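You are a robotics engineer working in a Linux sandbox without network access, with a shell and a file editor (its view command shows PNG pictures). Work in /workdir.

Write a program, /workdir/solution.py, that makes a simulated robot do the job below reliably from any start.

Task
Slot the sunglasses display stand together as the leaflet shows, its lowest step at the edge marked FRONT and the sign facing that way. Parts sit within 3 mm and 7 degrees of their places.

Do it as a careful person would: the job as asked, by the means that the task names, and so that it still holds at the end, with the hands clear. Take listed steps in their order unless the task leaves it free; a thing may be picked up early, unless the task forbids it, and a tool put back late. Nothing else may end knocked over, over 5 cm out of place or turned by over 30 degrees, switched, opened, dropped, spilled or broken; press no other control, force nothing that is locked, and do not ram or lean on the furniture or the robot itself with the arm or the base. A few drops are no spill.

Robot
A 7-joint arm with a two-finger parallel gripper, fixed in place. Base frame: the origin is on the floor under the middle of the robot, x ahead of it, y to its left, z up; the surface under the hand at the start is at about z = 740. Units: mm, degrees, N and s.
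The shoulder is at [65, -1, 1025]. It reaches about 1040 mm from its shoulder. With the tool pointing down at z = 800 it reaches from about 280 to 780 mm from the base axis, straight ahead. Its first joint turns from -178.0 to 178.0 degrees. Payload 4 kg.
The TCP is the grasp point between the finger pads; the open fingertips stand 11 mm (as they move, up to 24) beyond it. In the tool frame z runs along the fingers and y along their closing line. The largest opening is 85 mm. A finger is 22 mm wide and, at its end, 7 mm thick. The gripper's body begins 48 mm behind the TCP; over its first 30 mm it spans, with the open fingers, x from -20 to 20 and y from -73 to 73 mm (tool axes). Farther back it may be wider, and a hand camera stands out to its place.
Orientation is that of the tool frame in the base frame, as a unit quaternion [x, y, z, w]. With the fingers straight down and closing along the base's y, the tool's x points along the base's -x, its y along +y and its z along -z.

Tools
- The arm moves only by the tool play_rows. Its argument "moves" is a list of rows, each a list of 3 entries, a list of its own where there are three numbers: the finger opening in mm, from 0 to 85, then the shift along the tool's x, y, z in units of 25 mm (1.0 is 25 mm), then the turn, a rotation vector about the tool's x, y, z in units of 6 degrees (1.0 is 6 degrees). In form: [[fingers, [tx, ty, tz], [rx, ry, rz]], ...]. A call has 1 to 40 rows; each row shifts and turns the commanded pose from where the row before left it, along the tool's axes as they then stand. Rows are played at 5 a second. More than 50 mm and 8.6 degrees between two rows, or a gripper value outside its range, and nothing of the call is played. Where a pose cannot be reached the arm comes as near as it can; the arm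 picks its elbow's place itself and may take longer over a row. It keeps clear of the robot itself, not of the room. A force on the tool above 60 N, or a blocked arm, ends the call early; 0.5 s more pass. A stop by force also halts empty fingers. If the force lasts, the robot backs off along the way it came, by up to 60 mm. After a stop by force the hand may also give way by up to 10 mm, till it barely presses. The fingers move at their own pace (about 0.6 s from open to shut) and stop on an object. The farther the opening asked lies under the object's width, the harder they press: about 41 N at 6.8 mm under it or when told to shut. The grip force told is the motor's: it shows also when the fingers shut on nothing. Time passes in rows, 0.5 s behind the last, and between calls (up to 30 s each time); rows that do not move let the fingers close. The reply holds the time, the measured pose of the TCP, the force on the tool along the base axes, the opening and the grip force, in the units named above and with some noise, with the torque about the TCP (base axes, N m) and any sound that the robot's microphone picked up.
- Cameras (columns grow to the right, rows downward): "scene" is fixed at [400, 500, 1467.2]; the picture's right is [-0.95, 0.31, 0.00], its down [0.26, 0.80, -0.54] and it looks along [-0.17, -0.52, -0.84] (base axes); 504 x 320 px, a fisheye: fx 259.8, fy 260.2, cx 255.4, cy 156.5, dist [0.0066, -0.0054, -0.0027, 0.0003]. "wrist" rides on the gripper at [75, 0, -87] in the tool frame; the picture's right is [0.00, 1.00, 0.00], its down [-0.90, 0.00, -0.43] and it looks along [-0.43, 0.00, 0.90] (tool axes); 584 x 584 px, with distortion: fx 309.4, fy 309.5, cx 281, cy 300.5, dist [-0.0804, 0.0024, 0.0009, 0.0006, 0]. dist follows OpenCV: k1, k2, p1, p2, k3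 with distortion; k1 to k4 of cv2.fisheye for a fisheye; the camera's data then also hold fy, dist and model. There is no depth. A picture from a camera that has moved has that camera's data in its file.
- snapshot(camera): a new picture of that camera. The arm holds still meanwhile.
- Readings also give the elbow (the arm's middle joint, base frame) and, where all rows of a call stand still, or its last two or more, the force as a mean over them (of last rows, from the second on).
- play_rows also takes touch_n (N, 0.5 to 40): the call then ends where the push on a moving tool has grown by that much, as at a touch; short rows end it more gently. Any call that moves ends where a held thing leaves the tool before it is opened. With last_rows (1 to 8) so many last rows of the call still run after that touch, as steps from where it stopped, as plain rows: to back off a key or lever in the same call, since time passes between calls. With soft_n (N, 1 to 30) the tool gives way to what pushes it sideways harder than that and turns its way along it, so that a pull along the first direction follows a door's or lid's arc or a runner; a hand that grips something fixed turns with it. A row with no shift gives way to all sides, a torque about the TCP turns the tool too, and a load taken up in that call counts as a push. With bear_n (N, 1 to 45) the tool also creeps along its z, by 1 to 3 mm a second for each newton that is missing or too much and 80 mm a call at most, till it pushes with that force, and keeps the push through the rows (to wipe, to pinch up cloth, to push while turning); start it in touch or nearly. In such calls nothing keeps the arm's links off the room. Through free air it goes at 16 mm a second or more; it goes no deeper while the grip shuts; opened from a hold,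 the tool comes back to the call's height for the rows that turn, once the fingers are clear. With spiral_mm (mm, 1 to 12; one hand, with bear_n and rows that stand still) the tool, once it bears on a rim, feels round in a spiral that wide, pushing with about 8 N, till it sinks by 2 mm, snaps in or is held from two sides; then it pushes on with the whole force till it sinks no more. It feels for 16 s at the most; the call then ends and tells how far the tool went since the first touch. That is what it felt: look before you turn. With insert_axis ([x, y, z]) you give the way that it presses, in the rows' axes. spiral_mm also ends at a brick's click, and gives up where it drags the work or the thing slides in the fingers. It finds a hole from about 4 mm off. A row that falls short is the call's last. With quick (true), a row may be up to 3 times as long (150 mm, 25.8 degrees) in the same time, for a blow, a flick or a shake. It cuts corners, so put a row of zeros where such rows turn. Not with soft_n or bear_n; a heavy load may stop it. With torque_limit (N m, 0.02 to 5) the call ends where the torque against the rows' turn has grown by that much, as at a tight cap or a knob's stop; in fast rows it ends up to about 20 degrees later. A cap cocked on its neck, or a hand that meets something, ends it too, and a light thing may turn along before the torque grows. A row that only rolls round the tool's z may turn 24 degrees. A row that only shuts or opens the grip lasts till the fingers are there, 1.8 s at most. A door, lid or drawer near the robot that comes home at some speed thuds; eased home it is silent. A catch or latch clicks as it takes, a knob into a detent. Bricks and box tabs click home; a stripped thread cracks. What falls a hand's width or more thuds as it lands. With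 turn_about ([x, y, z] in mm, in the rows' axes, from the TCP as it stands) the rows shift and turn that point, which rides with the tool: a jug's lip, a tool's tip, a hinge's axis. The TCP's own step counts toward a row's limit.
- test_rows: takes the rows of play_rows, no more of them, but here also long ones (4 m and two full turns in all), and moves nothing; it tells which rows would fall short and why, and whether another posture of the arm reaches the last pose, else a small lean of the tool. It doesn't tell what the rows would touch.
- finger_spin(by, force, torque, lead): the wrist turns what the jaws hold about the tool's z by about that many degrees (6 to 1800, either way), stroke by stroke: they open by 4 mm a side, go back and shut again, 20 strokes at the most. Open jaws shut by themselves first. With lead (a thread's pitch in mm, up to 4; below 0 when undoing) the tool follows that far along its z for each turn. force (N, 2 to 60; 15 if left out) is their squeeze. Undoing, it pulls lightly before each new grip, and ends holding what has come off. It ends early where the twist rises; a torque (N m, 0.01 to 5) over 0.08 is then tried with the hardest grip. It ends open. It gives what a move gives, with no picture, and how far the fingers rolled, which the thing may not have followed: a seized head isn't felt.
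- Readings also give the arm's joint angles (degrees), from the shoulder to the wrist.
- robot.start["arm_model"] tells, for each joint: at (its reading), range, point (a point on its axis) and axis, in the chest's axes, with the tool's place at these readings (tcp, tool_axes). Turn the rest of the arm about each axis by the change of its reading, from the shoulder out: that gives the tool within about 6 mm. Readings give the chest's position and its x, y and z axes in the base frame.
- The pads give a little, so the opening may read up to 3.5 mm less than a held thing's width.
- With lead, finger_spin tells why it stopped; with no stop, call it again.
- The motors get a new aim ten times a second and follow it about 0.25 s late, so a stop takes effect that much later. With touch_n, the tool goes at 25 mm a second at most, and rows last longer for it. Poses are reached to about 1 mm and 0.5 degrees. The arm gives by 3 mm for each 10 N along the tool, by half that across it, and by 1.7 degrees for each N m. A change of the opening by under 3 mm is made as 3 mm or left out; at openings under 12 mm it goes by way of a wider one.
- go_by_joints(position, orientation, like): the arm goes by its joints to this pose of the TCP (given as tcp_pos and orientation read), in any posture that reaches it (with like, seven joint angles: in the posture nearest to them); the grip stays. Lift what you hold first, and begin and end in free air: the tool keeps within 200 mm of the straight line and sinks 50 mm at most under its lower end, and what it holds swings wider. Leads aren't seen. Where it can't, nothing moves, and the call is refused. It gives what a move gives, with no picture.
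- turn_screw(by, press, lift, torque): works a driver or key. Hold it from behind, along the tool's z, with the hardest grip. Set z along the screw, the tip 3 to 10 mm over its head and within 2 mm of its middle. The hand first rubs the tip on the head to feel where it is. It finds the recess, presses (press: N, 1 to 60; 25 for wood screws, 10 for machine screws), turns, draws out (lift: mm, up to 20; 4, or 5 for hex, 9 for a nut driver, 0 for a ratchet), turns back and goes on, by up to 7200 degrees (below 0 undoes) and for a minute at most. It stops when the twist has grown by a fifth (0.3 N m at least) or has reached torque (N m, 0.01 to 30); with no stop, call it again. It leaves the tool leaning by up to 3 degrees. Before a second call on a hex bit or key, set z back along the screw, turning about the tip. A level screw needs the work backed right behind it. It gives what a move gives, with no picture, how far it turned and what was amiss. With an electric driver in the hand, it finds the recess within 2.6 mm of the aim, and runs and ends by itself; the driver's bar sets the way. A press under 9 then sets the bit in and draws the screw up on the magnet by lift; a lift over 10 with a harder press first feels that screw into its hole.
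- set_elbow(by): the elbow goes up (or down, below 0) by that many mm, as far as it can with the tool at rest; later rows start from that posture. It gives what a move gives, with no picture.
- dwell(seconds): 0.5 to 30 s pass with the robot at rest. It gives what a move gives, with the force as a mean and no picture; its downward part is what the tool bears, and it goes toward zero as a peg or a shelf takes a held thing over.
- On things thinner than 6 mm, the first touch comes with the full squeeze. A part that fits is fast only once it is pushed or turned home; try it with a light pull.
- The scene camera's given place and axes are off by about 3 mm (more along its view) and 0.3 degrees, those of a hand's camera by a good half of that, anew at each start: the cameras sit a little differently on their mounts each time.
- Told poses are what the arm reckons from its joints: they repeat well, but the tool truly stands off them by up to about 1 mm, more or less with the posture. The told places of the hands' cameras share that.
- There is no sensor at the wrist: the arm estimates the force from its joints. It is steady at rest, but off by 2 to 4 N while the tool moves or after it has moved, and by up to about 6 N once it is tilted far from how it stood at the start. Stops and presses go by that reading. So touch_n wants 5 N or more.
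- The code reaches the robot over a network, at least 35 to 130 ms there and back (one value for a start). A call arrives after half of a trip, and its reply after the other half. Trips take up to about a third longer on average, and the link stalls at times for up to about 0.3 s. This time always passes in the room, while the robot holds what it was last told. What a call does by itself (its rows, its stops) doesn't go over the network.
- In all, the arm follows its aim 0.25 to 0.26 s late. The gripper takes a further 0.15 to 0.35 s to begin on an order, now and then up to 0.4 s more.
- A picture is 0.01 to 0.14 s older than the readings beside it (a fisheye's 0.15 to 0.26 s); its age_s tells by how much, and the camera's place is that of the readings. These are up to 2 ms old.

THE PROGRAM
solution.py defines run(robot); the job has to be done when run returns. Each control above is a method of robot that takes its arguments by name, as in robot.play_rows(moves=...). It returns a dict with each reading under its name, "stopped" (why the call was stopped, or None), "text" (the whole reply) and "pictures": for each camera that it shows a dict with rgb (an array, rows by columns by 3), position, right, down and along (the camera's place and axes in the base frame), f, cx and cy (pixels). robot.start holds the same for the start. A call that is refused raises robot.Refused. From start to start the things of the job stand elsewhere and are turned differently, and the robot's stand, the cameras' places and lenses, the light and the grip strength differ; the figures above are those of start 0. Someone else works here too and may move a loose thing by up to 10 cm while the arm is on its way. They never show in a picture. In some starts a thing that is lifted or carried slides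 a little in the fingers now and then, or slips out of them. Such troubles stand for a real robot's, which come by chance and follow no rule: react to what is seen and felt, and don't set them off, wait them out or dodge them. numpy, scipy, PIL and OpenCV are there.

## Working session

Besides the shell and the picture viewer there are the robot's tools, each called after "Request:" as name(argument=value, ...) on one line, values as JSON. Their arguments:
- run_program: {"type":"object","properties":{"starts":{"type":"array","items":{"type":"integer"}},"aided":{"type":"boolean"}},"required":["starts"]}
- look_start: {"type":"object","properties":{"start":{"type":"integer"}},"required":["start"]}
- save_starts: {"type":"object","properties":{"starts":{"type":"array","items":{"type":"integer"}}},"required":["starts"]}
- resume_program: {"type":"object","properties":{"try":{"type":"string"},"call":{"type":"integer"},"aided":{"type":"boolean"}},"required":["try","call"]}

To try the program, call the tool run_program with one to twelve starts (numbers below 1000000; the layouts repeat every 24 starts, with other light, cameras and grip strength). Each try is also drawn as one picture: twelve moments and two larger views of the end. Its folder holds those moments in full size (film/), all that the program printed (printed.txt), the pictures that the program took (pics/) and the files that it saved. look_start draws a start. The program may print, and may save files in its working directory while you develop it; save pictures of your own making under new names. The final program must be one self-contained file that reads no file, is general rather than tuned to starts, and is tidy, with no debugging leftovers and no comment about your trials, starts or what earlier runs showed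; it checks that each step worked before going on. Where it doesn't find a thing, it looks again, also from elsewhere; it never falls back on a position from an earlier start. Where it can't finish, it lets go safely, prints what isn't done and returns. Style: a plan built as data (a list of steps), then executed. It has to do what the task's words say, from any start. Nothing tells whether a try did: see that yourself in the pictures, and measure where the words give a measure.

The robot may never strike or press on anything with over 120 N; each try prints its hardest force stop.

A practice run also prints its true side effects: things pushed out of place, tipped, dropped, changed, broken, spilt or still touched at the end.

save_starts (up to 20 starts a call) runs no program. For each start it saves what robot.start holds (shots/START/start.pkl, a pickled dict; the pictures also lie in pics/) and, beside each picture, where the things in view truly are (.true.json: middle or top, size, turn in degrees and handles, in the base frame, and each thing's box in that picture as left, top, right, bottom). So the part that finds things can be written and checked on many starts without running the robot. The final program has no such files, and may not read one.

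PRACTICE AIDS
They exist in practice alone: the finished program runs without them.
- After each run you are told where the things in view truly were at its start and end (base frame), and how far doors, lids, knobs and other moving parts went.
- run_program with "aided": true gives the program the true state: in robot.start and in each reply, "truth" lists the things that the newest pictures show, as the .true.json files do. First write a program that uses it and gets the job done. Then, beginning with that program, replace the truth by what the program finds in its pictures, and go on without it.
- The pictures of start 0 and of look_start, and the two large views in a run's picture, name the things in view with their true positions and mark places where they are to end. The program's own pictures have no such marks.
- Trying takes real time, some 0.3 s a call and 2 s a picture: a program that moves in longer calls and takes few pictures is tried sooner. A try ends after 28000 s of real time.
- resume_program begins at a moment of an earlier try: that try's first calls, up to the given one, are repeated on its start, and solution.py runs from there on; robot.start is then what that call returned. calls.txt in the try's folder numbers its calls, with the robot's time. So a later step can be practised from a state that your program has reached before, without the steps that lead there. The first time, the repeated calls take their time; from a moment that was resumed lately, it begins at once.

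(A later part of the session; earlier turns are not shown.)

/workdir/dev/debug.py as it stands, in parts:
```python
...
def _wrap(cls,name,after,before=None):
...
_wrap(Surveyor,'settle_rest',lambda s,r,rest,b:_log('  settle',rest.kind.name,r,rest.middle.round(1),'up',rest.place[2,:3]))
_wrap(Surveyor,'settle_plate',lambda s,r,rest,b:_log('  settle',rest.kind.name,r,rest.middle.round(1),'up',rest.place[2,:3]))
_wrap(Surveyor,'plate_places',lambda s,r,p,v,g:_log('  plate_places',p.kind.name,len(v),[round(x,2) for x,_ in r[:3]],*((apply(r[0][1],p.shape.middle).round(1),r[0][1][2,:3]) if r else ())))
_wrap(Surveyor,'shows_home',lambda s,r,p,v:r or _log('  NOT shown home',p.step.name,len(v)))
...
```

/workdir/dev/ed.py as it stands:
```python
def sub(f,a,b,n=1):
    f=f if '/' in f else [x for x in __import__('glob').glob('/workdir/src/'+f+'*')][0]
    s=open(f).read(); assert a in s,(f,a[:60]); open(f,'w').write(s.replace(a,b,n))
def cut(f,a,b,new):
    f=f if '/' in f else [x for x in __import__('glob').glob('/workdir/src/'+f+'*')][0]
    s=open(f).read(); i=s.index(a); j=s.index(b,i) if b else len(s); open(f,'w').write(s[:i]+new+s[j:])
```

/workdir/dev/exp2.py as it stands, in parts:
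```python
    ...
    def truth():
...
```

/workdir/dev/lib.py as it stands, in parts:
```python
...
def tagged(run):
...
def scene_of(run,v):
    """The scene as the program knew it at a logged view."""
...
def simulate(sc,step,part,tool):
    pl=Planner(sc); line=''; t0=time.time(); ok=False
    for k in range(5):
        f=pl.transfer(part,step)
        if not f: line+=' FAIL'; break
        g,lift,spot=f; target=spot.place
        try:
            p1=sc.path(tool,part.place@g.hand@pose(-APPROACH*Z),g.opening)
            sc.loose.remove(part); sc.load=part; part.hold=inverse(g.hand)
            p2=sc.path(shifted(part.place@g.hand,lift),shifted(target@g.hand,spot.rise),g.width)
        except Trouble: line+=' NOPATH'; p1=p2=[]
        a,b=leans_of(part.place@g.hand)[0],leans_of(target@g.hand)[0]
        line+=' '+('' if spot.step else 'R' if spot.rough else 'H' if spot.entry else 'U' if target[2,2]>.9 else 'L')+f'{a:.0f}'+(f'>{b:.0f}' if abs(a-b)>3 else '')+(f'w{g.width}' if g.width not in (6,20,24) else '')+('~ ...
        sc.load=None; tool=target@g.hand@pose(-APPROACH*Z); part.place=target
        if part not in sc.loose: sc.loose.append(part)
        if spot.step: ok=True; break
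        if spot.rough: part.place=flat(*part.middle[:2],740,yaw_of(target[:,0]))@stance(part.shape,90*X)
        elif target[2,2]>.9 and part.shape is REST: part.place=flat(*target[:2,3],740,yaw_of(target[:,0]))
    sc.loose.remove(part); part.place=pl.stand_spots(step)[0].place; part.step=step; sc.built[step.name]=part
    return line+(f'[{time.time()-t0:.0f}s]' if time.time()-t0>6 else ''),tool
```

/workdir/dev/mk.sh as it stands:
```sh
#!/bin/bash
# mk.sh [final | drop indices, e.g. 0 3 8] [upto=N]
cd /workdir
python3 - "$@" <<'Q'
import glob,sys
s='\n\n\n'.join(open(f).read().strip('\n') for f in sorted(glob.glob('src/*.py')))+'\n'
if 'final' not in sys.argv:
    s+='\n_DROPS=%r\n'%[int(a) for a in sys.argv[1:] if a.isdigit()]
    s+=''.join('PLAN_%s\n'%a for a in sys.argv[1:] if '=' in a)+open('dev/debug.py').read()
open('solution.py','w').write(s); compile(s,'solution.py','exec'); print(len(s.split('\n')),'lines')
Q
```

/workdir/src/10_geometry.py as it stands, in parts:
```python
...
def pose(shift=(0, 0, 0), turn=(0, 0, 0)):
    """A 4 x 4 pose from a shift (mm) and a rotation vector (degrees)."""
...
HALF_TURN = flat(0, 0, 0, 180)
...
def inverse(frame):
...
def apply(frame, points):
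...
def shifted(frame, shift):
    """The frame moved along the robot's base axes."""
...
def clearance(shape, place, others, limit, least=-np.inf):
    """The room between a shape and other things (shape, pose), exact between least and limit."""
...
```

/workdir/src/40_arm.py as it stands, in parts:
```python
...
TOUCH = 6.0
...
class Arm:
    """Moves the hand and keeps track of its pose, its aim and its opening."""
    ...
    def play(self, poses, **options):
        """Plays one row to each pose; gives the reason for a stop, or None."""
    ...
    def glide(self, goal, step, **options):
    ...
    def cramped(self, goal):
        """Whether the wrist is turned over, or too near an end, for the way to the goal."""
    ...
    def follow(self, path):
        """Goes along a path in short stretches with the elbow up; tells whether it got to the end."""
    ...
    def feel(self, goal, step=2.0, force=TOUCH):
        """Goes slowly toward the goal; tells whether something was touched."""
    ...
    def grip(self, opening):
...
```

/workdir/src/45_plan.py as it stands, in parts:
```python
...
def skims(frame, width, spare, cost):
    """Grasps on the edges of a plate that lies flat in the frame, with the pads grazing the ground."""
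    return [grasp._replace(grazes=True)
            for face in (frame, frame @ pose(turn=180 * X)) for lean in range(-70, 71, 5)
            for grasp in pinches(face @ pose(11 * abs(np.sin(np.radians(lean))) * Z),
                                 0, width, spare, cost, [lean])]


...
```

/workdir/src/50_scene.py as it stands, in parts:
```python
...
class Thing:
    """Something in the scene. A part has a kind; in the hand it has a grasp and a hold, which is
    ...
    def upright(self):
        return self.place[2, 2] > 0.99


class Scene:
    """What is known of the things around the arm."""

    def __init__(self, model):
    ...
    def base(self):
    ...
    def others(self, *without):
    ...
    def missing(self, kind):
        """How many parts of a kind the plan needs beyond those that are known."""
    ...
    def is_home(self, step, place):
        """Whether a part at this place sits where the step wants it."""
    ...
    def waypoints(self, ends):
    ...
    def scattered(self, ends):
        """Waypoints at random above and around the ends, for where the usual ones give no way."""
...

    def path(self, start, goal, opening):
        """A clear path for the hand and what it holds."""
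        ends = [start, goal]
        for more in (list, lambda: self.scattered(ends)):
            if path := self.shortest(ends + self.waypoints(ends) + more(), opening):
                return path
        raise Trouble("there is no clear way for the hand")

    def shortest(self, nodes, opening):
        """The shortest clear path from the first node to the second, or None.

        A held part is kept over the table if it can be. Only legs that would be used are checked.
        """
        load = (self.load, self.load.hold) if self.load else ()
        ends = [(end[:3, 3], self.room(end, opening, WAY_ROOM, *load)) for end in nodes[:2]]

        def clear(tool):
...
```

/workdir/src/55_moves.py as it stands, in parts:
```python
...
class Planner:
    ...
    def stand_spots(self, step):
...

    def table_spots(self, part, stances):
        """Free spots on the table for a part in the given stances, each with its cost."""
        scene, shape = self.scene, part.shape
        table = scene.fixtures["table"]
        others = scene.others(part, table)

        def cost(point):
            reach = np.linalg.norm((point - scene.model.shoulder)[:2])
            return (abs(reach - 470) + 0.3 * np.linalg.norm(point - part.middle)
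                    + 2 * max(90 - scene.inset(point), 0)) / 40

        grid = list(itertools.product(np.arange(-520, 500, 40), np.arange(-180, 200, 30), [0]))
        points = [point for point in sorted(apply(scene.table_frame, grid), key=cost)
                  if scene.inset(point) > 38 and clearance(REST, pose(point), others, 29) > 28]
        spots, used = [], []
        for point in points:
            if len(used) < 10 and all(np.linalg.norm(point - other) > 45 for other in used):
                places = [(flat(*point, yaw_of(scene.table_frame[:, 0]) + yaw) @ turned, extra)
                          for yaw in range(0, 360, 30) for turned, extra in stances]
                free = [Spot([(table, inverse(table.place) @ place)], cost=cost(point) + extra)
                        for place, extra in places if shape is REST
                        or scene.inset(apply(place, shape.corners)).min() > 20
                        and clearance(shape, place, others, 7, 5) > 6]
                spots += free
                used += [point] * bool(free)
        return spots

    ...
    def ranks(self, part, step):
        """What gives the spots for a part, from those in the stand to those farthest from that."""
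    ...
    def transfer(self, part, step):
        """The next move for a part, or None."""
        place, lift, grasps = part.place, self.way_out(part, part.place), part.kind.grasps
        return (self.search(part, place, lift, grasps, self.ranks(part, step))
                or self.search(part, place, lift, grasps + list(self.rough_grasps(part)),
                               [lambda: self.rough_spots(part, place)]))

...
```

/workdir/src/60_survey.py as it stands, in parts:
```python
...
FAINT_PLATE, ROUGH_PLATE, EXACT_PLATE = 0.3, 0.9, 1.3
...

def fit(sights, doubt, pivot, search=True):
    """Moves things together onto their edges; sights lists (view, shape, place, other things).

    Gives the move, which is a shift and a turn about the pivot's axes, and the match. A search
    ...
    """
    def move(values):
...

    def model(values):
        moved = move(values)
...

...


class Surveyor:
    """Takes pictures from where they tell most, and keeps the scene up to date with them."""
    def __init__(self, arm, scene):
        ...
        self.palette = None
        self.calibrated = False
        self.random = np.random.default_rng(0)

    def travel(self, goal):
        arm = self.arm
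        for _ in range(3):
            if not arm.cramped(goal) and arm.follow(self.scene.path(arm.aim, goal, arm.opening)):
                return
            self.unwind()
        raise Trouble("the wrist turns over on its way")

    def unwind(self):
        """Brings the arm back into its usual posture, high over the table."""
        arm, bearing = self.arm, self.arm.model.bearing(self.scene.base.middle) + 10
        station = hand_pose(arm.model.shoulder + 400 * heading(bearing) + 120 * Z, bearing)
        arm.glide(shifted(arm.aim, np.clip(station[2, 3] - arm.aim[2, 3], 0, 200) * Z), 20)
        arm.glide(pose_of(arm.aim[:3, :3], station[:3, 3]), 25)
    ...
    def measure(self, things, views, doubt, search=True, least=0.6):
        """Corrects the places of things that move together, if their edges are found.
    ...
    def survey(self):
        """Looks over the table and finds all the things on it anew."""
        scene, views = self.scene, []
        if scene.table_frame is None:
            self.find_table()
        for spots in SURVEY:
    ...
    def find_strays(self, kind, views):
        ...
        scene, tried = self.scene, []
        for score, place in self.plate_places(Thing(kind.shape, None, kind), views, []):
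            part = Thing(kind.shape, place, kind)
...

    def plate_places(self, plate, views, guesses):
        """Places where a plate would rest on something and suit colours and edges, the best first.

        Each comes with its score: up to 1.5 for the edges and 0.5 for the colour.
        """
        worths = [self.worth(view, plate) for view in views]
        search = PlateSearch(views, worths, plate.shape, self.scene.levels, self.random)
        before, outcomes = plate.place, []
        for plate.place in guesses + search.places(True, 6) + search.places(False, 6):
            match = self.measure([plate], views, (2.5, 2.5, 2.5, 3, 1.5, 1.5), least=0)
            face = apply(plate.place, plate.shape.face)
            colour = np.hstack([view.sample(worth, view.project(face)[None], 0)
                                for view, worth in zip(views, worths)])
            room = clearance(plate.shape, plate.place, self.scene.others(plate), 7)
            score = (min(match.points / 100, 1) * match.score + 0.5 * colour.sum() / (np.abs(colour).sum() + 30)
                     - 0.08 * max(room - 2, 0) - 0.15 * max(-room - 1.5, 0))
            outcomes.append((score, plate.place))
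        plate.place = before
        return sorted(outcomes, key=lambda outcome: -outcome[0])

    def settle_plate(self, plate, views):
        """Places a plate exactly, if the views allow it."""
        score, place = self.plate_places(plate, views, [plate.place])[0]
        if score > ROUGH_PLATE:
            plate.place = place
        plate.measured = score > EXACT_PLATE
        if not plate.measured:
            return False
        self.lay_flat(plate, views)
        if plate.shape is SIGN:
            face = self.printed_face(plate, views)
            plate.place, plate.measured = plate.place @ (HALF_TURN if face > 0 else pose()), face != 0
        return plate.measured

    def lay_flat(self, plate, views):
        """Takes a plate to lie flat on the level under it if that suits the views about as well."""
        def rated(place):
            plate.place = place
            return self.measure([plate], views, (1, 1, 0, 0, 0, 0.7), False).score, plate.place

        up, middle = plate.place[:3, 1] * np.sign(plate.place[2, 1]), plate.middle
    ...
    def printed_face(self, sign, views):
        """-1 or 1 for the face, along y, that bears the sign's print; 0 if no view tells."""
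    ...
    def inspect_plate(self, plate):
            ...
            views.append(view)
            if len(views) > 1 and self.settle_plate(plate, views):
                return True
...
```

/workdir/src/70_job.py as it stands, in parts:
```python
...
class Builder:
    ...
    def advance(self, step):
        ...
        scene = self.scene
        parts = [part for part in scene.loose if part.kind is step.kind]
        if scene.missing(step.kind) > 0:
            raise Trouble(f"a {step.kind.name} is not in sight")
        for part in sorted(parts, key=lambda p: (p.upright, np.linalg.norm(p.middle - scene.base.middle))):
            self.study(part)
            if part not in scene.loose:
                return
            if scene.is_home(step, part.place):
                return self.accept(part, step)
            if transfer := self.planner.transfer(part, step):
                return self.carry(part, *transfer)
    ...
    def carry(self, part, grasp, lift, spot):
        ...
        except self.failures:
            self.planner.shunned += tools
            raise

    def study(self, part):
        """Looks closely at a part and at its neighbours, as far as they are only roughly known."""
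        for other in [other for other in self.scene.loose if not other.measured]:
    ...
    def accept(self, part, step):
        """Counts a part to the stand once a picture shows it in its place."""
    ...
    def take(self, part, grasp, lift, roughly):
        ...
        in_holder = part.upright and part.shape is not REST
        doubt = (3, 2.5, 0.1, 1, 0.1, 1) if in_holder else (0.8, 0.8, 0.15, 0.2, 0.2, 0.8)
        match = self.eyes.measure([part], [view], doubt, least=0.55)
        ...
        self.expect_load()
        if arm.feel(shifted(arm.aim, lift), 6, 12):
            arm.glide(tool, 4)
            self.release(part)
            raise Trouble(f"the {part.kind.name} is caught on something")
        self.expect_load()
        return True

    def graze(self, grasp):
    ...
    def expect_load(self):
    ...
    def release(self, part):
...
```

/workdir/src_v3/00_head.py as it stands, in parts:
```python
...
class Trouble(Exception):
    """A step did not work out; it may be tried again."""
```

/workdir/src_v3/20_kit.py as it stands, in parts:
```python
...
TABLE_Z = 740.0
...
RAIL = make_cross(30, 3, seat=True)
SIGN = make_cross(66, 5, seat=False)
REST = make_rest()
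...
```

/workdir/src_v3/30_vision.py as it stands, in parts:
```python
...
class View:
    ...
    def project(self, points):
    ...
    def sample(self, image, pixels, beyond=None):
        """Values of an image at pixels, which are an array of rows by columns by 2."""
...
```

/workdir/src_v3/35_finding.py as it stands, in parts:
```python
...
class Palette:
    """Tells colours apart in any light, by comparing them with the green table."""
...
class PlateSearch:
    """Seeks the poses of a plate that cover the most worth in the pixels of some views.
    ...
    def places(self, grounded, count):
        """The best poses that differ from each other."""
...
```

```bash
cd /workdir/dev && cat > e1.py <<'E'
from ed import *
sub('45','for lean in range(-70, 71, 5)','for lean in range(-55, 56, 5)')
# blockers
sub('55','    def table_spots(','''    def blockers(self, step):
        """The loose parts that are in the way where the step's part goes in."""
        spot = self.stand_spots(step)[0]
        way = [(step.kind.shape, shifted(spot.place, share * spot.rise)) for share in (0, 0.5, 1)]
        return [part for part in self.scene.loose if clearance(part.shape, part.place, way, 4) < 3]

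    def table_spots(''')
sub('55','''        return (self.search(part, place, lift, grasps, self.ranks(part, step))
''','''        ranks = self.ranks(part, step) if part.kind is step.kind else []
        return (self.search(part, place, lift, grasps, ranks)
''')
cut('70','        parts = [part for part in scene.loose if part.kind is step.kind]','            if transfer :=','''        if scene.missing(step.kind) > 0:
            raise Trouble(f"a {step.kind.name} is not in sight")
        parts = sorted((part for part in scene.loose if part.kind is step.kind),
                       key=lambda part: (part.upright, np.linalg.norm(part.middle - scene.base.middle)))
        for part in self.planner.blockers(step) or parts:
            self.study(part)
            if part.kind is step.kind and scene.is_home(step, part.place):
                return self.accept(part, step)
''')
sub('70','''            self.planner.shunned += tools
            raise
''','''            self.planner.shunned += tools
            raise
        if spot.rough:
            self.planner.shunned += tools
''')
sub('70','''        if arm.feel(shifted(arm.aim, lift), 6, 12):
            arm.glide(tool, 4)
            self.release(part)
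            raise Trouble(f"the {part.kind.name} is caught on something")
        self.expect_load()
        return True
''','''        self.lift(part, lift)
        self.expect_load()
        return True

    def lift(self, part, shift):
        """Lifts a gripped part; a plate on end is eased out, so that it does not jam in its holder."""
        arm, start = self.arm, self.arm.aim
        if part.on_end:
            arm.play([start @ pose(aside * Y) for aside in (2, 2, -2, -2, 1.2, -1.2, 0)])
        for share in (0.25, 0.5, 0.75, 1) if part.on_end else (1,):
            if arm.feel(shifted(start, share * shift), 6, 12):
                arm.glide(start, 4)
                self.release(part)
                raise Trouble(f"the {part.kind.name} is caught on something")
''')
sub('50','''        return self.place[2, 2] > 0.99
''','''        return self.place[2, 2] > 0.99

    @property
    def on_end(self):
        return self.shape is not REST and abs(self.place[2, 0]) > 0.95
''')
sub('70','''        doubt = (3, 2.5, 0.1, 1, 0.1, 1) if in_holder else''','''        doubt = (3, 2.5, 0.1, 1, 0.1, 1) if in_holder else''')
# escape when there is no path
cut('60','    def travel(self, goal):','    def unwind','''    def travel(self, goal):
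        arm = self.arm
        for _ in range(4):
            if arm.cramped(goal):
                self.unwind()
            elif not (path := self.scene.path(arm.aim, goal, arm.opening)):
                if arm.aim[2, 3] > TABLE_Z + 330 or arm.feel(shifted(arm.aim, 70 * Z), 5, 2 * TOUCH):
                    break
            elif arm.follow(path):
                return
        raise Trouble("there is no clear way for the hand")

''')
cut('50','    def path(self','    def shortest','''    def path(self, start, goal, opening):
        """A clear path for the hand and what it holds, or None."""
        ends = [start, goal]
        nodes = ends + self.waypoints(ends)
        return self.shortest(nodes, opening) or self.shortest(nodes + self.scattered(ends), opening)

''')
# flips, leans and former places
cut('60','    def plate_places(','    def lay_flat','''    def plate_places(self, plate, views, guesses):
        """Places where a plate would rest on something and suit colours and edges, the best first.

        Each comes with its score: up to 1.5 for the edges and 0.5 for the colour.
        """
        def rated(place):
            plate.place = place
            match = self.measure([plate], views, (2.5, 2.5, 2.5, 3, 1.5, 1.5), least=0)
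            face = apply(plate.place, plate.shape.face)
            colour = np.hstack([view.sample(worth, view.project(face)[None], 0)
                                for view, worth in zip(views, worths)])
            room = clearance(plate.shape, plate.place, self.scene.others(plate), 7)
            score = (min(match.points / 100, 1) * match.score + 0.5 * colour.sum() / (np.abs(colour).sum() + 30)
                     - 0.08 * max(room - 2, 0) - 0.15 * max(-room - 1.5, 0))
            return Outcome(score, plate.place)

        worths = [self.worth(view, plate) for view in views]
        search = PlateSearch(views, worths, plate.shape, self.scene.levels, self.random)
        guesses = [place for guess in guesses for place in leanings(Thing(plate.shape, guess))]
        before, middle = plate.place, pose(plate.shape.middle)
        outcomes = ranked(map(rated, guesses + search.places(True, 6) + search.places(False, 6)))
        outcomes += [rated(place @ middle @ pose(turn=180 * X) @ inverse(middle)) for _, place in outcomes[:1]]
        plate.place = before
        return ranked(outcomes)

    def settle_plate(self, plate, views, margin):
        """Places a plate exactly, if the views allow it and tell its top from its foot by the margin."""
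        (score, place), *more = self.plate_places(plate, views, [plate.place])
        if score > ROUGH_PLATE:
            plate.place = place
        plate.measured = score > EXACT_PLATE and all(
            other.score < score - margin for other in more if other.place[:3, 2] @ place[:3, 2] < 0)
        if not plate.measured:
            return False
        self.lay_flat(plate, views)
        if plate.shape is SIGN:
            face = self.printed_face(plate, views)
            plate.place, plate.measured = plate.place @ (HALF_TURN if face > 0 else pose()), face != 0
        return plate.measured

''')
sub('60','self.settle_plate(plate, views):','self.settle_plate(plate, views, 0.04 * (4 - len(views))):')
sub('60','''def fit(sights''','''Outcome = collections.namedtuple("Outcome", "score place")


def ranked(outcomes):
    return sorted(outcomes, key=lambda outcome: -outcome.score)


def leanings(plate):
    """A plate's place and, if it stands on end, those where it leans to either side in its holder."""
    if not plate.on_end:
        return [plate.place]
    foot = pose(plate.middle - plate.shape.high[0] * plate.place[:3, 0] * np.sign(plate.place[2, 0]))
    return [foot @ pose(turn=lean * plate.place[:3, 2]) @ inverse(foot) @ plate.place
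            for lean in (0, 3.5, -3.5, 7, -7)]


def fit(sights''')
sub('60','''        scene, views = self.scene, []
        if scene.table_frame is None:''','''        scene, views = self.scene, []
        self.former = scene.loose or self.former
        if scene.table_frame is None:''')
sub('60','''        self.calibrated = False
        self.random''','''        self.calibrated, self.former = False, []
        self.random''')
sub('60','''        for score, place in self.plate_places(Thing(kind.shape, None, kind), views, []):''','''        guesses = [part.place for part in self.former if part.kind is kind and not part.upright]
        for score, place in self.plate_places(Thing(kind.shape, None, kind), views, guesses):''')
sub('/workdir/dev/debug.py',"_wrap(Surveyor,'settle_plate',lambda s,r,rest,b:","_wrap(Surveyor,'settle_plate',lambda s,r,rest,b,m:")
sub('/workdir/dev/debug.py',"[round(x,2) for x,_ in r[:3]]","[round(float(x),2) for x,_ in r[:3]]")
sub('/workdir/dev/lib.py',"        except Trouble: line+=' NOPATH'; p1=p2=[]","        except Trouble: pass\n        if not(p1 and p2): line+=' NOPATH'; p1=p2=[]")
E
python3 e1.py; cat > t2.py <<'E'
from lib import *
run='020_start0'; vs=tagged(run)
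for idx in ([37,38],[56,57],[56,57,58]):
    sc=scene_of(run,vs[idx[-1]]); e=Surveyor(None,sc); e.palette=Palette(vs[0])
    p=min([p for p in sc.loose if p.shape is RAIL],key=lambda p:np.linalg.norm(p.middle[:2]-((296,442) if idx[0]==37 else (485,280))))
    r=e.plate_places(p,[vs[i] for i in idx],[p.place])
    print([(round(s,2),pl[2,:3].round(2).tolist()) for s,pl in r[:3]],max(s for s,pl in r if pl[:3,2]@r[0][1][:3,2]<0))
E
python3 t2.py
```

```text
[(np.float64(1.57), [-0.01, 0.03, 1.0]), (np.float64(1.53), [-0.0, -0.01, -1.0]), (np.float64(1.42), [-0.0, -0.04, -1.0])] 1.532765506938932
[(np.float64(1.39), [-1.0, 0.0, 0.01]), (np.float64(1.03), [-1.0, -0.0, -0.0]), (np.float64(1.03), [-1.0, -0.0, -0.0])] 1.0307102280362859
[(np.float64(1.38), [-1.0, -0.0, 0.0]), (np.float64(1.03), [-1.0, 0.0, -0.0]), (np.float64(1.02), [-1.0, -0.0, -0.0])] 1.0262627534000233
```

```bash
cd /workdir/dev && python3 - <<'E'
from ed import *
sub('60','self.former = scene.loose or self.former','self.former = [part for part in scene.loose if not part.upright] or self.former')
sub('60','if part.kind is kind and not part.upright]','if part.kind is kind]')
E
cd .. && dev/mk.sh
```

```text
2330 lines
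```

Request:
run_program(starts=[1,3,4,6,9,10,11,13])

```text
start 1: the program ran to its end; ended at 2704 s after 1216 calls; force stops 0; side effects: none; picture: runs/021_start1/film.png
truly, at the start (base frame, mm): stepped side middle [218.0, 654.0, 838.0], turned -152.0 degrees; stepped side middle [289.0, 692.0, 838.0], turned -152.0 degrees; cross rail middle [610.0, 214.0, 767.0], turned -63.0 degrees; red nose rest middle [538.0, 244.0, 772.0], turned -49.0 degrees; cross rail middle [661.0, 240.0, 767.0], turned -63.0 degrees; yellow nose rest middle [674.0, 279.0, 772.0], turned -165.0 degrees; cross rail middle [713.0, 266.0, 767.0], turned -63.0 degrees; blue nose rest middle [521.0, 188.0, 772.0], turned 166.0 degrees; header sign middle [143.0, 614.0, 785.0], turned -62.0 degrees; display base middle [441.0, 448.0, 749.0], turned -45.0 degrees; right display stand parts board middle [627.0, 223.0, 751.0], turned -63.0 degrees
truly, at the end (base frame, mm): stepped side middle [218.0, 654.0, 838.0], turned -152.0 degrees; stepped side middle [396.0, 494.0, 832.0], turned -45.0 degrees; cross rail middle [610.0, 214.0, 767.0], turned -63.0 degrees; red nose rest middle [538.0, 244.0, 772.0], turned -49.0 degrees; cross rail middle [661.0, 240.0, 767.0], turned -63.0 degrees; yellow nose rest middle [674.0, 279.0, 772.0], turned -165.0 degrees; blue nose rest middle [521.0, 188.0, 772.0], turned 166.0 degrees; header sign middle [143.0, 614.0, 785.0], turned -62.0 degrees; display base middle [441.0, 448.0, 749.0], turned -45.0 degrees; right display stand parts board middle [627.0, 223.0, 751.0], turned -63.0 degrees; left display stand parts board middle [214.0, 652.0, 757.0], turned -62.0 degrees; display stand leaflet middle [734.0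, 608.0, 873.0], turned -60.0 degrees
left side: the side does not sit in its place
left side: a side is not in sight
left side: a side is not in sight
left side: a side is not in sight
left side: a side is not in sight
left side: a side is not in sight
left side: a side is not in sight
left side: a side is not in sight
left side: a side is not in sight
left side: a side is not in sight
left side: a side is not in sight
left side: a side is not in sight
left side: a side is not in sight
left side: a side is not in sight
Not done: left side, right side, lowest rail, middle rail, top rail, red nose rest, yellow nose rest, blue nose rest, sign

start 3: the program ran to its end; ended at 950 s after 625 calls; force stops 0; side effects: none; picture: runs/021_start3/film.png
truly, at the start (base frame, mm): stepped side middle [113.0, 756.0, 838.0], turned -138.0 degrees; stepped side middle [173.0, 809.0, 838.0], turned -138.0 degrees; cross rail middle [546.0, 315.0, 767.0], turned -49.0 degrees; red nose rest middle [584.0, 224.0, 772.0], turned -141.0 degrees; cross rail middle [589.0, 353.0, 767.0], turned -49.0 degrees; yellow nose rest middle [597.0, 108.0, 750.0], turned -32.0 degrees; cross rail middle [633.0, 391.0, 767.0], turned -49.0 degrees; blue nose rest middle [528.0, 230.0, 772.0], turned -65.0 degrees; header sign middle [50.0, 699.0, 785.0], turned -48.0 degrees; display base middle [371.0, 519.0, 749.0], turned -45.0 degrees; right display stand parts board middle [561.0, 328.0, 751.0], turned -49.0 degrees
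truly, at the end (base frame, mm): stepped side middle [321.0, 568.0, 832.0], turned -45.0 degrees; stepped side middle [420.0, 469.0, 832.0], turned -45.0 degrees; cross rail middle [331.0, 479.0, 786.0], turned -45.0 degrees; red nose rest middle [331.0, 479.0, 801.0], turned -45.0 degrees; cross rail middle [361.0, 510.0, 824.0], turned -45.0 degrees; yellow nose rest middle [361.0, 510.0, 839.0], turned -45.0 degrees; cross rail middle [392.0, 541.0, 862.0], turned -45.0 degrees; blue nose rest middle [392.0, 541.0, 877.0], turned 135.0 degrees; header sign middle [416.0, 565.0, 922.0], turned -45.0 degrees; display base middle [371.0, 519.0, 749.0], turned -45.0 degrees; right display stand parts board middle [559.0, 327.0, 751.0], turned -49.0 degrees; display stand leaflet middle [625.0, 669.0, 873.0], turned -43.0 degrees
lowest rail: a move was stopped in row 1: the held thing left the tool; the commanded pose is now the measured one
middle rail: a move was stopped in row 5: the held thing left the tool; the commanded pose is now the measured one
middle rail: the rail does not go into its place
middle rail: the holder is not where it was
yellow nose rest: a move was stopped in row 1: the held thing left the tool; the commanded pose is now the measured one
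The stand is built.

start 4: the program ran to its end; ended at 2650 s after 1135 calls; force stops 0; side effects: none; picture: runs/021_start4/film.png
truly, at the start (base frame, mm): stepped side middle [85.0, 676.0, 838.0], turned -142.0 degrees; stepped side middle [148.0, 725.0, 838.0], turned -142.0 degrees; cross rail middle [512.0, 181.0, 767.0], turned -62.0 degrees; red nose rest middle [340.0, 190.0, 750.0], turned -108.0 degrees; cross rail middle [563.0, 208.0, 767.0], turned -62.0 degrees; yellow nose rest middle [492.0, 30.0, 772.0], turned 160.0 degrees; cross rail middle [614.0, 236.0, 767.0], turned -62.0 degrees; blue nose rest middle [436.0, 167.0, 772.0], turned -116.0 degrees; header sign middle [17.0, 624.0, 785.0], turned -52.0 degrees; display base middle [335.0, 413.0, 749.0], turned -45.0 degrees; left display stand parts board middle [81.0, 673.0, 757.0], turned -52.0 degrees
truly, at the end (base frame, mm): stepped side middle [289.0, 460.0, 832.0], turned -45.0 degrees; stepped side middle [148.0, 725.0, 838.0], turned -142.0 degrees; cross rail middle [512.0, 181.0, 767.0], turned -62.0 degrees; red nose rest middle [340.0, 190.0, 750.0], turned -108.0 degrees; cross rail middle [563.0, 208.0, 767.0], turned -62.0 degrees; blue nose rest middle [436.0, 167.0, 772.0], turned -116.0 degrees; header sign middle [17.0, 624.0, 785.0], turned -52.0 degrees; display base middle [335.0, 413.0, 749.0], turned -45.0 degrees; left display stand parts board middle [81.0, 673.0, 757.0], turned -52.0 degrees; display stand leaflet middle [546.0, 642.0, 873.0], turned -39.0 degrees
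left side: the side does not sit in its place
left side: a side is not in sight
left side: a side is not in sight
left side: a side is not in sight
left side: a side is not in sight
left side: a side is not in sight
left side: a side is not in sight
left side: a side is not in sight
left side: a side is not in sight
left side: a side is not in sight
left side: a side is not in sight
left side: a side is not in sight
left side: a side is not in sight
left side: a side is not in sight
Not done: left side, right side, lowest rail, middle rail, top rail, red nose rest, yellow nose rest, blue nose rest, sign

start 6: the program ran to its end; ended at 925 s after 569 calls; force stops 0; side effects: none; picture: runs/021_start6/film.png
truly, at the start (base frame, mm): stepped side middle [110.0, 669.0, 838.0], turned -141.0 degrees; stepped side middle [172.0, 720.0, 838.0], turned -141.0 degrees; cross rail middle [570.0, 180.0, 767.0], turned -42.0 degrees; red nose rest middle [575.0, -36.0, 750.0], turned 74.0 degrees; cross rail middle [609.0, 223.0, 767.0], turned -42.0 degrees; yellow nose rest middle [451.0, 232.0, 772.0], turned 174.0 degrees; cross rail middle [648.0, 266.0, 767.0], turned -42.0 degrees; blue nose rest middle [516.0, 337.0, 750.0], turned -132.0 degrees; header sign middle [44.0, 616.0, 785.0], turned -51.0 degrees; left display stand parts board middle [106.0, 666.0, 757.0], turned -51.0 degrees; display base middle [406.0, 413.0, 749.0], turned -45.0 degrees
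truly, at the end (base frame, mm): stepped side middle [456.0, 364.0, 832.0], turned -45.0 degrees; stepped side middle [357.0, 463.0, 832.0], turned -45.0 degrees; cross rail middle [428.0, 435.0, 862.0], turned 135.0 degrees; red nose rest middle [367.0, 374.0, 801.0], turned -45.0 degrees; cross rail middle [367.0, 374.0, 786.0], turned 135.0 degrees; yellow nose rest middle [397.0, 405.0, 839.0], turned -45.0 degrees; cross rail middle [397.0, 404.0, 824.0], turned -45.0 degrees; blue nose rest middle [428.0, 435.0, 877.0], turned 135.0 degrees; header sign middle [452.0, 460.0, 922.0], turned -45.0 degrees; display base middle [406.0, 413.0, 749.0], turned -45.0 degrees; right display stand parts board middle [584.0, 195.0, 751.0], turned -42.0 degrees; display stand leaflet middle [677.0, 555.0, 873.0], turned -56.0 degrees
red nose rest: there is no clear way for the hand
red nose rest: there is no clear way for the hand
red nose rest: a move was stopped in row 6: the held thing left the tool; the commanded pose is now the measured one
blue nose rest: the fingers met something on the way to the blue nose rest
sign: the sign is not where it was
The stand is built.

start 9: the program ran to its end; ended at 470 s after 315 calls; force stops 0; side effects: none; picture: runs/021_start9/film.png
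truly, at the start (base frame, mm): stepped side middle [249.0, 634.0, 838.0], turned -133.0 degrees; stepped side middle [303.0, 693.0, 838.0], turned -133.0 degrees; cross rail middle [595.0, 212.0, 767.0], turned -41.0 degrees; red nose rest middle [548.0, 116.0, 772.0], turned -169.0 degrees; cross rail middle [634.0, 256.0, 767.0], turned -41.0 degrees; yellow nose rest middle [630.0, 82.0, 772.0], turned -15.0 degrees; cross rail middle [672.0, 299.0, 767.0], turned -41.0 degrees; blue nose rest middle [616.0, 310.0, 772.0], turned -60.0 degrees; header sign middle [191.0, 572.0, 785.0], turned -43.0 degrees
truly, at the end (base frame, mm): stepped side middle [392.0, 498.0, 832.0], turned -45.0 degrees; stepped side middle [491.0, 399.0, 832.0], turned -45.0 degrees; cross rail middle [463.0, 471.0, 862.0], turned 135.0 degrees; red nose rest middle [403.0, 409.0, 801.0], turned -45.0 degrees; cross rail middle [402.0, 409.0, 786.0], turned -45.0 degrees; yellow nose rest middle [433.0, 439.0, 839.0], turned 135.0 degrees; cross rail middle [433.0, 439.0, 824.0], turned 135.0 degrees; blue nose rest middle [463.0, 471.0, 877.0], turned -45.0 degrees; header sign middle [487.0, 495.0, 922.0], turned -45.0 degrees; display base middle [441.0, 448.0, 749.0], turned -45.0 degrees; right display stand parts board middle [609.0, 227.0, 751.0], turned -41.0 degrees; left display stand parts board middle [245.0, 631.0, 757.0], turned -43.0 degrees; display stand leaflet middle [652.0, 653.0, 873.0], turned -27.0 degrees
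The stand is built.

start 10: the program ran to its end; ended at 781 s after 493 calls; force stops 0; side effects: none; picture: runs/021_start10/film.png
truly, at the start (base frame, mm): stepped side middle [133.0, 725.0, 838.0], turned -157.0 degrees; stepped side middle [206.0, 756.0, 838.0], turned -157.0 degrees; cross rail middle [606.0, 241.0, 767.0], turned -58.0 degrees; red nose rest middle [608.0, 181.0, 772.0], turned -44.0 degrees; cross rail middle [655.0, 272.0, 767.0], turned -58.0 degrees; yellow nose rest middle [615.0, 129.0, 772.0], turned 98.0 degrees; cross rail middle [704.0, 303.0, 767.0], turned -58.0 degrees; blue nose rest middle [562.0, 116.0, 772.0], turned 16.0 degrees; header sign middle [54.0, 692.0, 785.0], turned -67.0 degrees; display base middle [406.0, 484.0, 749.0], turned -45.0 degrees; right display stand parts board middle [622.0, 252.0, 751.0], turned -58.0 degrees
truly, at the end (base frame, mm): stepped side middle [455.0, 434.0, 832.0], turned -45.0 degrees; stepped side middle [356.0, 534.0, 832.0], turned -45.0 degrees; cross rail middle [366.0, 445.0, 786.0], turned 135.0 degrees; red nose rest middle [366.0, 445.0, 801.0], turned -45.0 degrees; cross rail middle [397.0, 475.0, 824.0], turned -45.0 degrees; yellow nose rest middle [397.0, 475.0, 839.0], turned 135.0 degrees; cross rail middle [428.0, 506.0, 862.0], turned 135.0 degrees; blue nose rest middle [427.0, 506.0, 877.0], turned 135.0 degrees; header sign middle [452.0, 530.0, 922.0], turned -45.0 degrees; display base middle [406.0, 484.0, 749.0], turned -45.0 degrees; right display stand parts board middle [621.0, 251.0, 751.0], turned -58.0 degrees; display stand leaflet middle [625.0, 677.0, 873.0], turned -40.0 degrees
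top rail: a move was stopped in row 5: the held thing left the tool; the commanded pose is now the measured one
top rail: a move was stopped in row 4: the held thing left the tool; the commanded pose is now the measured one
The stand is built.

start 11: the program ran to its end; ended at 2089 s after 1129 calls; force stops 1, the hardest at 60 N; side effects: none; picture: runs/021_start11/film.png
truly, at the start (base frame, mm): stepped side middle [143.0, 657.0, 838.0], turned -154.0 degrees; stepped side middle [215.0, 692.0, 838.0], turned -154.0 degrees; cross rail middle [567.0, 188.0, 767.0], turned -49.0 degrees; red nose rest middle [446.0, 193.0, 772.0], turned -176.0 degrees; cross rail middle [611.0, 227.0, 767.0], turned -49.0 degrees; yellow nose rest middle [496.0, 67.0, 750.0], turned 130.0 degrees; cross rail middle [654.0, 265.0, 767.0], turned -49.0 degrees; blue nose rest middle [498.0, 282.0, 772.0], turned 50.0 degrees; header sign middle [67.0, 619.0, 785.0], turned -64.0 degrees; display base middle [406.0, 413.0, 749.0], turned -45.0 degrees; right display stand parts board middle [582.0, 201.0, 751.0], turned -49.0 degrees
truly, at the end (base frame, mm): stepped side middle [456.0, 364.0, 832.0], turned -45.0 degrees; stepped side middle [357.0, 463.0, 832.0], turned -45.0 degrees; cross rail middle [367.0, 374.0, 786.0], turned 135.0 degrees; red nose rest middle [367.0, 374.0, 801.0], turned 135.0 degrees; cross rail middle [397.0, 404.0, 824.0], turned 135.0 degrees; yellow nose rest middle [496.0, 67.0, 750.0], turned 130.0 degrees; cross rail middle [428.0, 436.0, 862.0], turned -45.0 degrees; blue nose rest middle [498.0, 282.0, 772.0], turned 50.0 degrees; header sign middle [67.0, 619.0, 785.0], turned -64.0 degrees; right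 display stand parts board middle [583.0, 202.0, 751.0], turned -48.0 degrees
yellow nose rest: the yellow nose rest is not where it was
yellow nose rest: the yellow nose rest is not where it was
yellow nose rest: the yellow nose rest is not where it was
yellow nose rest: the yellow nose rest is not where it was
yellow nose rest: the yellow nose rest is not where it was
yellow nose rest: the yellow nose rest is not where it was
yellow nose rest: the yellow nose rest is not where it was
yellow nose rest: the yellow nose rest is not where it was
yellow nose rest: the yellow nose rest is not where it was
yellow nose rest: a move was stopped in row 5: the arm was blocked; the commanded pose is now the measured one
yellow nose rest: a move was stopped in row 2: the arm was blocked (hand on something outside); the commanded pose is now the measured one
yellow nose rest: a move was stopped in row 5: the arm was blocked; the commanded pose is now the measured one
yellow nose rest: a move was stopped in row 5: the arm was blocked (forearm on something outside); the commanded pose is now the measured one
yellow nose rest: a move was stopped in row 5: the force on the tool passed its limit at 60 N (the readings are from after the stop); the commanded pose is now the measured one
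Not done: yellow nose rest, blue nose rest, sign

start 13: the program ran to its end; ended at 667 s after 453 calls; force stops 0; side effects: none; picture: runs/021_start13/film.png
truly, at the start (base frame, mm): stepped side middle [64.0, 750.0, 838.0], turned -130.0 degrees; stepped side middle [115.0, 811.0, 838.0], turned -130.0 degrees; cross rail middle [523.0, 271.0, 767.0], turned -51.0 degrees; red nose rest middle [415.0, 264.0, 772.0], turned 36.0 degrees; cross rail middle [569.0, 308.0, 767.0], turned -51.0 degrees; yellow nose rest middle [461.0, 198.0, 772.0], turned 132.0 degrees; cross rail middle [614.0, 344.0, 767.0], turned -51.0 degrees; blue nose rest middle [453.0, 416.0, 750.0], turned -26.0 degrees; header sign middle [9.0, 685.0, 785.0], turned -40.0 degrees; right display stand parts board middle [539.0, 284.0, 751.0], turned -51.0 degrees
truly, at the end (base frame, mm): stepped side middle [286.0, 533.0, 832.0], turned -45.0 degrees; stepped side middle [385.0, 434.0, 832.0], turned -45.0 degrees; cross rail middle [296.0, 444.0, 786.0], turned -45.0 degrees; red nose rest middle [296.0, 445.0, 801.0], turned 136.0 degrees; cross rail middle [327.0, 475.0, 824.0], turned 135.0 degrees; yellow nose rest middle [327.0, 475.0, 839.0], turned -45.0 degrees; cross rail middle [357.0, 506.0, 862.0], turned -45.0 degrees; blue nose rest middle [357.0, 506.0, 877.0], turned -45.0 degrees; header sign middle [382.0, 531.0, 922.0], turned -45.0 degrees; display base middle [335.0, 484.0, 749.0], turned -45.0 degrees; right display stand parts board middle [539.0, 284.0, 751.0], turned -51.0 degrees; display stand leaflet middle [574.0, 680.0, 873.0], turned -29.0 degrees
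blue nose rest: the blue nose rest does not go into its place
The stand is built.
```

```bash
cd /workdir && for s in 1 4; do grep -n -m1 "transfer left" runs/021_start$s/log.txt | cut -c1-150; awk '/took True/{f=1} f{print} /TROUBLE/{if(f)exit}' runs/021_start$s/log.txt | sed 's/the force on the tool changed by as much as was ask//' | cut -c1-150; done; grep "plate_places" runs/021_start1/log.txt | grep -v slow | sed -n 3,8p
```

```text
43:  41.1 transfer left side lean [25. -0.] > [25.  0.] w 24 40 tcp in part [ 66.  -1. 162.] lift [ 0.  0. 32.] to stand [391. 499. 747.] up [0. 0. 1.
  59.3   took True
  69.4   went 3 [439. 545. 930.] q [ 40.  56. -11.  45. -16.  80.  92.] w 24.8
  69.4 look#8 aim_at<put<carry
  69.4   fit hold [-0.04  0.07 -0.12  0.06 -0.03 -0.17] 254 0.86 0.64
  69.4   fit hold [ 1.13  0.09 -1.74 -0.18 -0.14 -0.29] 256 0.9 0.88
  69.4   hold [ 1.13  0.09 -1.74] [-0.18 -0.14 -0.29]
  69.4   fit measure_spot BASE 1 [ 1.28 -0.21  0.    0.    0.   -0.06] 74 0.99 0.98 ok
  73.4   play glide<feel<lower 11 stopped in row 11:  z 907.9 aim 900.1 F [0.6, 1.4, 1.4] w 24.8 38.2 []
  74.7   play glide<lower<put 3  z 907.9 aim 903.9 F [-0.1, 0.3, 6.8] w 24.8 37.6 []
  75.7   play glide<lower<put 2  z 907.9 aim 907.2 F [0.4, 1.1, 3.8] w 24.8 37.7 []
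  75.7   lower True above home 1.8
  76.8   grip 40 -> 40.0 0.1
  78.4 look#9 accept<put<carry
  78.4   fit shows_home BASE 2 [ 0.47 -0.33  0.    0.    0.    0.4 ] 319 0.64 0.44 ok
  78.4   fit shows_home SIDE 1 [-0.39  0.14  0.07  0.37 -0.02  0.73] 285 0.64 0.25 ok
  78.4   NOT shown home left side 1
  82.4   q3 [-18.9, 46.0, -76.8, 133.5, -73.7, -13.1, 125.5] follow<travel<look_at
  91.1   went 1 [309. 364. 919.] q [ 20.  20. -15. 134.  83. -30. -37.] w 40.0
  91.1 look#10 look_at<looks<confirm
  91.1   fit shows_home BASE 2 [-0.72  0.12  0.    0.    0.   -0.54] 583 0.5 0.39 BAD
  91.1   fit shows_home SIDE 1 [ 0.36 -1.92  0.8   1.22 -1.08  0.43] 402 0.39 0.09 BAD
  91.1   NOT shown home left side 1
  91.1 unwinding [ 20.  20. -15. 134.  83. -30. -37.]
 105.5 UNWOUND [56. 12. -4. 75.  1. 93. -0.]
 110.2   went 1 [218. 459. 899.] q [  99.   50.   13.   75.   27.   83. -132.] w 40.0
 110.2 look#11 look_at<looks<confirm
 110.2   fit shows_home BASE 2 [-1.16  0.7   0.    0.    0.   -0.32] 565 0.56 0.37 BAD
 110.2   fit shows_home SIDE 1 [ 1.32 -4.12 -1.    3.95  0.03 -0.35] 344 0.91 0.86 ok
 110.2   NOT shown home left side 1
 110.2 TROUBLE accept<put<carry<advance the side does not sit in its place
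43:  46.7 transfer left side lean [10.  0.] > [10.  0.] w 24 40 tcp in part [ 66.   0. 162.] lift [ 0.  0. 32.] to stand [285. 463. 747.] up [0. 0. 1.
  66.8   took True
  84.9   went 3 [331. 510. 931.] q [  73.   44.   13.   62.    0.   77. -108.] w 24.9
  84.9 look#8 aim_at<put<carry
  84.9   fit hold [-0.28  0.76 -0.23 -0.08 -0.22 -0.1 ] 355 0.8 0.6
  84.9   fit hold [-0.17  0.81 -1.78  0.19 -0.   -0.08] 355 0.84 0.64
  84.9   fit hold [-0.03  0.81 -2.    0.22 -0.02 -0.07] 354 0.84 0.65
  84.9   hold [-0.17  0.81 -1.78] [ 0.19 -0.   -0.08]
  84.9   fit measure_spot BASE 1 [1.   0.57 0.   0.   0.   0.01] 208 0.99 0.98 ok
  89.2   play glide<feel<lower 12 stopped in row 11:  z 908.7 aim 901.1 F [0.9, 0.3, 0.9] w 24.9 20.8 []
  90.5   play glide<lower<put 3  z 908.7 aim 904.6 F [0.2, -0.7, 7.1] w 24.9 20.5 []
  91.5   play glide<lower<put 2  z 908.7 aim 908.0 F [0.8, 0.3, 0.6] w 24.9 20.8 []
  91.5   lower True above home 1.6
  92.8   grip 40 -> 40.1 0.1
  94.4 look#9 accept<put<carry
  94.4   fit shows_home BASE 2 [ 0.15  0.31  0.    0.    0.   -0.07] 549 0.57 0.37 BAD
  94.4   fit shows_home SIDE 1 [-0.48 -3.85  1.06  2.77 -0.37 -0.04] 309 0.87 0.78 ok
  94.4   NOT shown home left side 1
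 101.3   went 1 [130. 447. 919.] q [  92.   27.  -22.  123.   77.   55. -138.] w 40.1
 101.3 look#10 look_at<looks<confirm
 101.3   fit shows_home BASE 2 [ 0.14 -0.44  0.    0.    0.    0.05] 632 0.5 0.35 BAD
 101.3   fit shows_home SIDE 1 [-0.59 -4.11 -0.7   3.09 -0.08  0.05] 426 0.9 0.83 ok
 101.3   NOT shown home left side 1
 113.3   q3 [4.4, 16.2, -53.5, 125.7, -7.9, 31.7, 44.2] follow<travel<look_at
 117.3   q3 [-8.3, 24.0, -54.7, 122.6, -16.3, 39.1, 93.3] follow<travel<look_at
 120.0   went 2 [234. 305. 929.] q [ 11.  17. -28. 123. -32.  44. 110.] w 40.1
 120.0 look#11 look_at<looks<confirm
 120.0   fit shows_home BASE 2 [ 0.69 -0.55  0.    0.    0.   -0.08] 483 0.52 0.38 BAD
 120.0   fit shows_home SIDE 1 [ 0.09 -4.09 -0.68  2.93 -0.19  0.11] 320 0.92 0.88 ok
 120.0   NOT shown home left side 1
 120.0 TROUBLE accept<put<carry<advance the side does not sit in its place
 153.1   plate_places side 3 [0.85, 0.85, 0.83] [395.1 494.  832. ] [-0.    0.07  1.  ]
 159.9   plate_places side 4 [0.87, 0.87, 0.87] [395. 494. 832.] [-0.    0.07  1.  ]
 183.0   plate_places side 7 [0.88, 0.87, 0.51] [394.7 494.5 832. ] [-0.    0.07  1.  ]
 204.7   plate_places side 2 [0.73, 0.73, 0.64] [395.8 493.9 831.2] [0.   0.07 1.  ]
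 219.6   plate_places side 3 [0.8, 0.8, 0.79] [395.2 493.9 832. ] [-0.    0.07  1.  ]
 226.6   plate_places side 4 [0.83, 0.83, 0.82] [395.  494.  832.1] [-0.    0.07  1.  ]
```

```bash
cd /workdir && awk '$0 ~ / (8[4-9]|9[0-5])\.[0-9]/' runs/021_start4/calls.txt | cut -c1-150 | head -12; cat > dev/e.py <<'E'
def run(robot):
    arm=Arm(robot); arm.order=0; print(arm.reading['force'],arm.reading['ft_torque'],arm.tool[:3,3],truth(robot,'stepped'))
    arm.grip(40); print('open',arm.reading['force'],arm.tool[:3,3],truth(robot,'stepped'))
    robot.dwell(seconds=1); print('dwell',truth(robot,'stepped'))
    arm.move(arm.aim @ pose(-60 * Z), 12); print('back',truth(robot,'stepped'))
E
dev/exp.sh dev/e.py; awk '/yellow nose rest/ && /TROUBLE/{c++} c<1 && /DONE red/{f=1} f&&c<2{print}' runs/021_start11/log.txt | grep -v "fit \|slow" | cut -c1-150 | head -40
```

```text
56 84.9 s set_elbow
57 85.0 s snapshot
58 86.4 s play_rows
59 89.2 s play_rows
60 90.5 s play_rows
61 91.5 s play_rows
62 92.8 s play_rows
63 94.4 s play_rows
64 94.6 s snapshot
 751.0 DONE red nose rest
 756.1   went 2 [493. 155. 826.] q [ 36.  35.   9. 106.  16.  38. -92.] w 30.4
 756.1 look#83 look_at<looks<inspect_rest
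 768.5   went 2 [419.  22. 827.] q [-25.  28. -21. 125. -11.  25.  85.] w 30.4
 768.5 look#84 look_at<looks<inspect_rest
 781.9   went 1 [562.  91. 842.] q [  21.   40.   17.   91.  -14.   52. -110.] w 30.4
 781.9 look#85 look_at<looks<inspect_rest
 781.9 TROUBLE inspect<study<advance<carry_out the yellow nose rest is not where it was
 783.1   grip 30 -> 30.4 0.0
 799.1   went 2 [ 231.  573. 1072.] q [ 59.  39. -16.  48.  -4.  88.  70.] w 30.4
 799.1 look#86 look_at<survey<carry_out
 802.8   went 1 [ 491.  366. 1073.] q [ 27.  41. -14.  44.  -6.  99. 102.] w 30.4
 802.8 look#87 look_at<survey<carry_out
 809.3   went 1 [ 508.  146. 1074.] q [26. 11. 10. 91. -2. 63.  2.] w 30.4
 809.3 look#88 look_at<survey<carry_out
 809.3   survey [('base', [404.0, 414.0], -45), ('wall', [818.0, 0.0], -45), ('leaflet', [556.0, 489.0], -46), ('side board', [136.0, 655.0], -64), ('
 821.0   went 1 [440. 114. 842.] q [ 26.  28.  12. 113.  -9.  39.   1.] w 30.4
 821.0 look#89 look_at<looks<inspect_rest
 825.8   went 1 [420.  24. 827.] q [-14.  26.  -7. 125. -26.  27. 100.] w 30.4
 825.8 look#90 look_at<looks<inspect_rest
 839.6   went 2 [562.  92. 842.] q [  23.   40.   21.   90.  -17.   52. -108.] w 30.4
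 839.6 look#91 look_at<looks<inspect_rest
```

Request:
resume_program(try="021_start4", call=61, aided=true)

```text
start 4: the program ran to its end; ended at 97 s after 7 calls; force stops 0; side effects: none; picture: runs/022_start4/film.png
truly, at the start (base frame, mm): stepped side middle [85.0, 676.0, 838.0], turned -142.0 degrees; stepped side middle [148.0, 725.0, 838.0], turned -142.0 degrees; cross rail middle [512.0, 181.0, 767.0], turned -62.0 degrees; red nose rest middle [340.0, 190.0, 750.0], turned -108.0 degrees; cross rail middle [563.0, 208.0, 767.0], turned -62.0 degrees; yellow nose rest middle [492.0, 30.0, 772.0], turned 160.0 degrees; cross rail middle [614.0, 236.0, 767.0], turned -62.0 degrees; blue nose rest middle [436.0, 167.0, 772.0], turned -116.0 degrees; header sign middle [17.0, 624.0, 785.0], turned -52.0 degrees; display base middle [335.0, 413.0, 749.0], turned -45.0 degrees; left display stand parts board middle [81.0, 673.0, 757.0], turned -52.0 degrees
truly, at the end (base frame, mm): stepped side middle [286.0, 463.0, 832.0], turned -45.0 degrees; stepped side middle [148.0, 725.0, 838.0], turned -142.0 degrees; cross rail middle [512.0, 181.0, 767.0], turned -62.0 degrees; red nose rest middle [340.0, 190.0, 750.0], turned -108.0 degrees; header sign middle [17.0, 624.0, 785.0], turned -52.0 degrees; display base middle [335.0, 413.0, 749.0], turned -45.0 degrees; display stand leaflet middle [546.0, 642.0, 873.0], turned -39.0 degrees; left display stand parts board middle [81.0, 673.0, 757.0], turned -52.0 degrees; right display stand parts board middle [529.0, 190.0, 751.0], turned -62.0 degrees
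[0.8, 0.3, 0.6] [0.08, 0.15, 0.05] [332.8 509.8 908.8] [('stepped side', [287.0, 463.0, 833.0], -45.0, 1), ('stepped side', [148.0, 725.0, 838.0], -142.0, 0)]
open [1.4, 1.1, 0.4] [332.9 509.6 908.4] [('stepped side', [287.0, 462.0, 832.0], -45.0, 1), ('stepped side', [148.0, 725.0, 838.0], -142.0, 0)]
dwell [('stepped side', [286.0, 462.0, 832.0], -45.0, 0), ('stepped side', [148.0, 725.0, 838.0], -142.0, 0)]
back [('stepped side', [286.0, 463.0, 832.0], -45.0, 0), ('stepped side', [148.0, 725.0, 838.0], -142.0, 0)]
```

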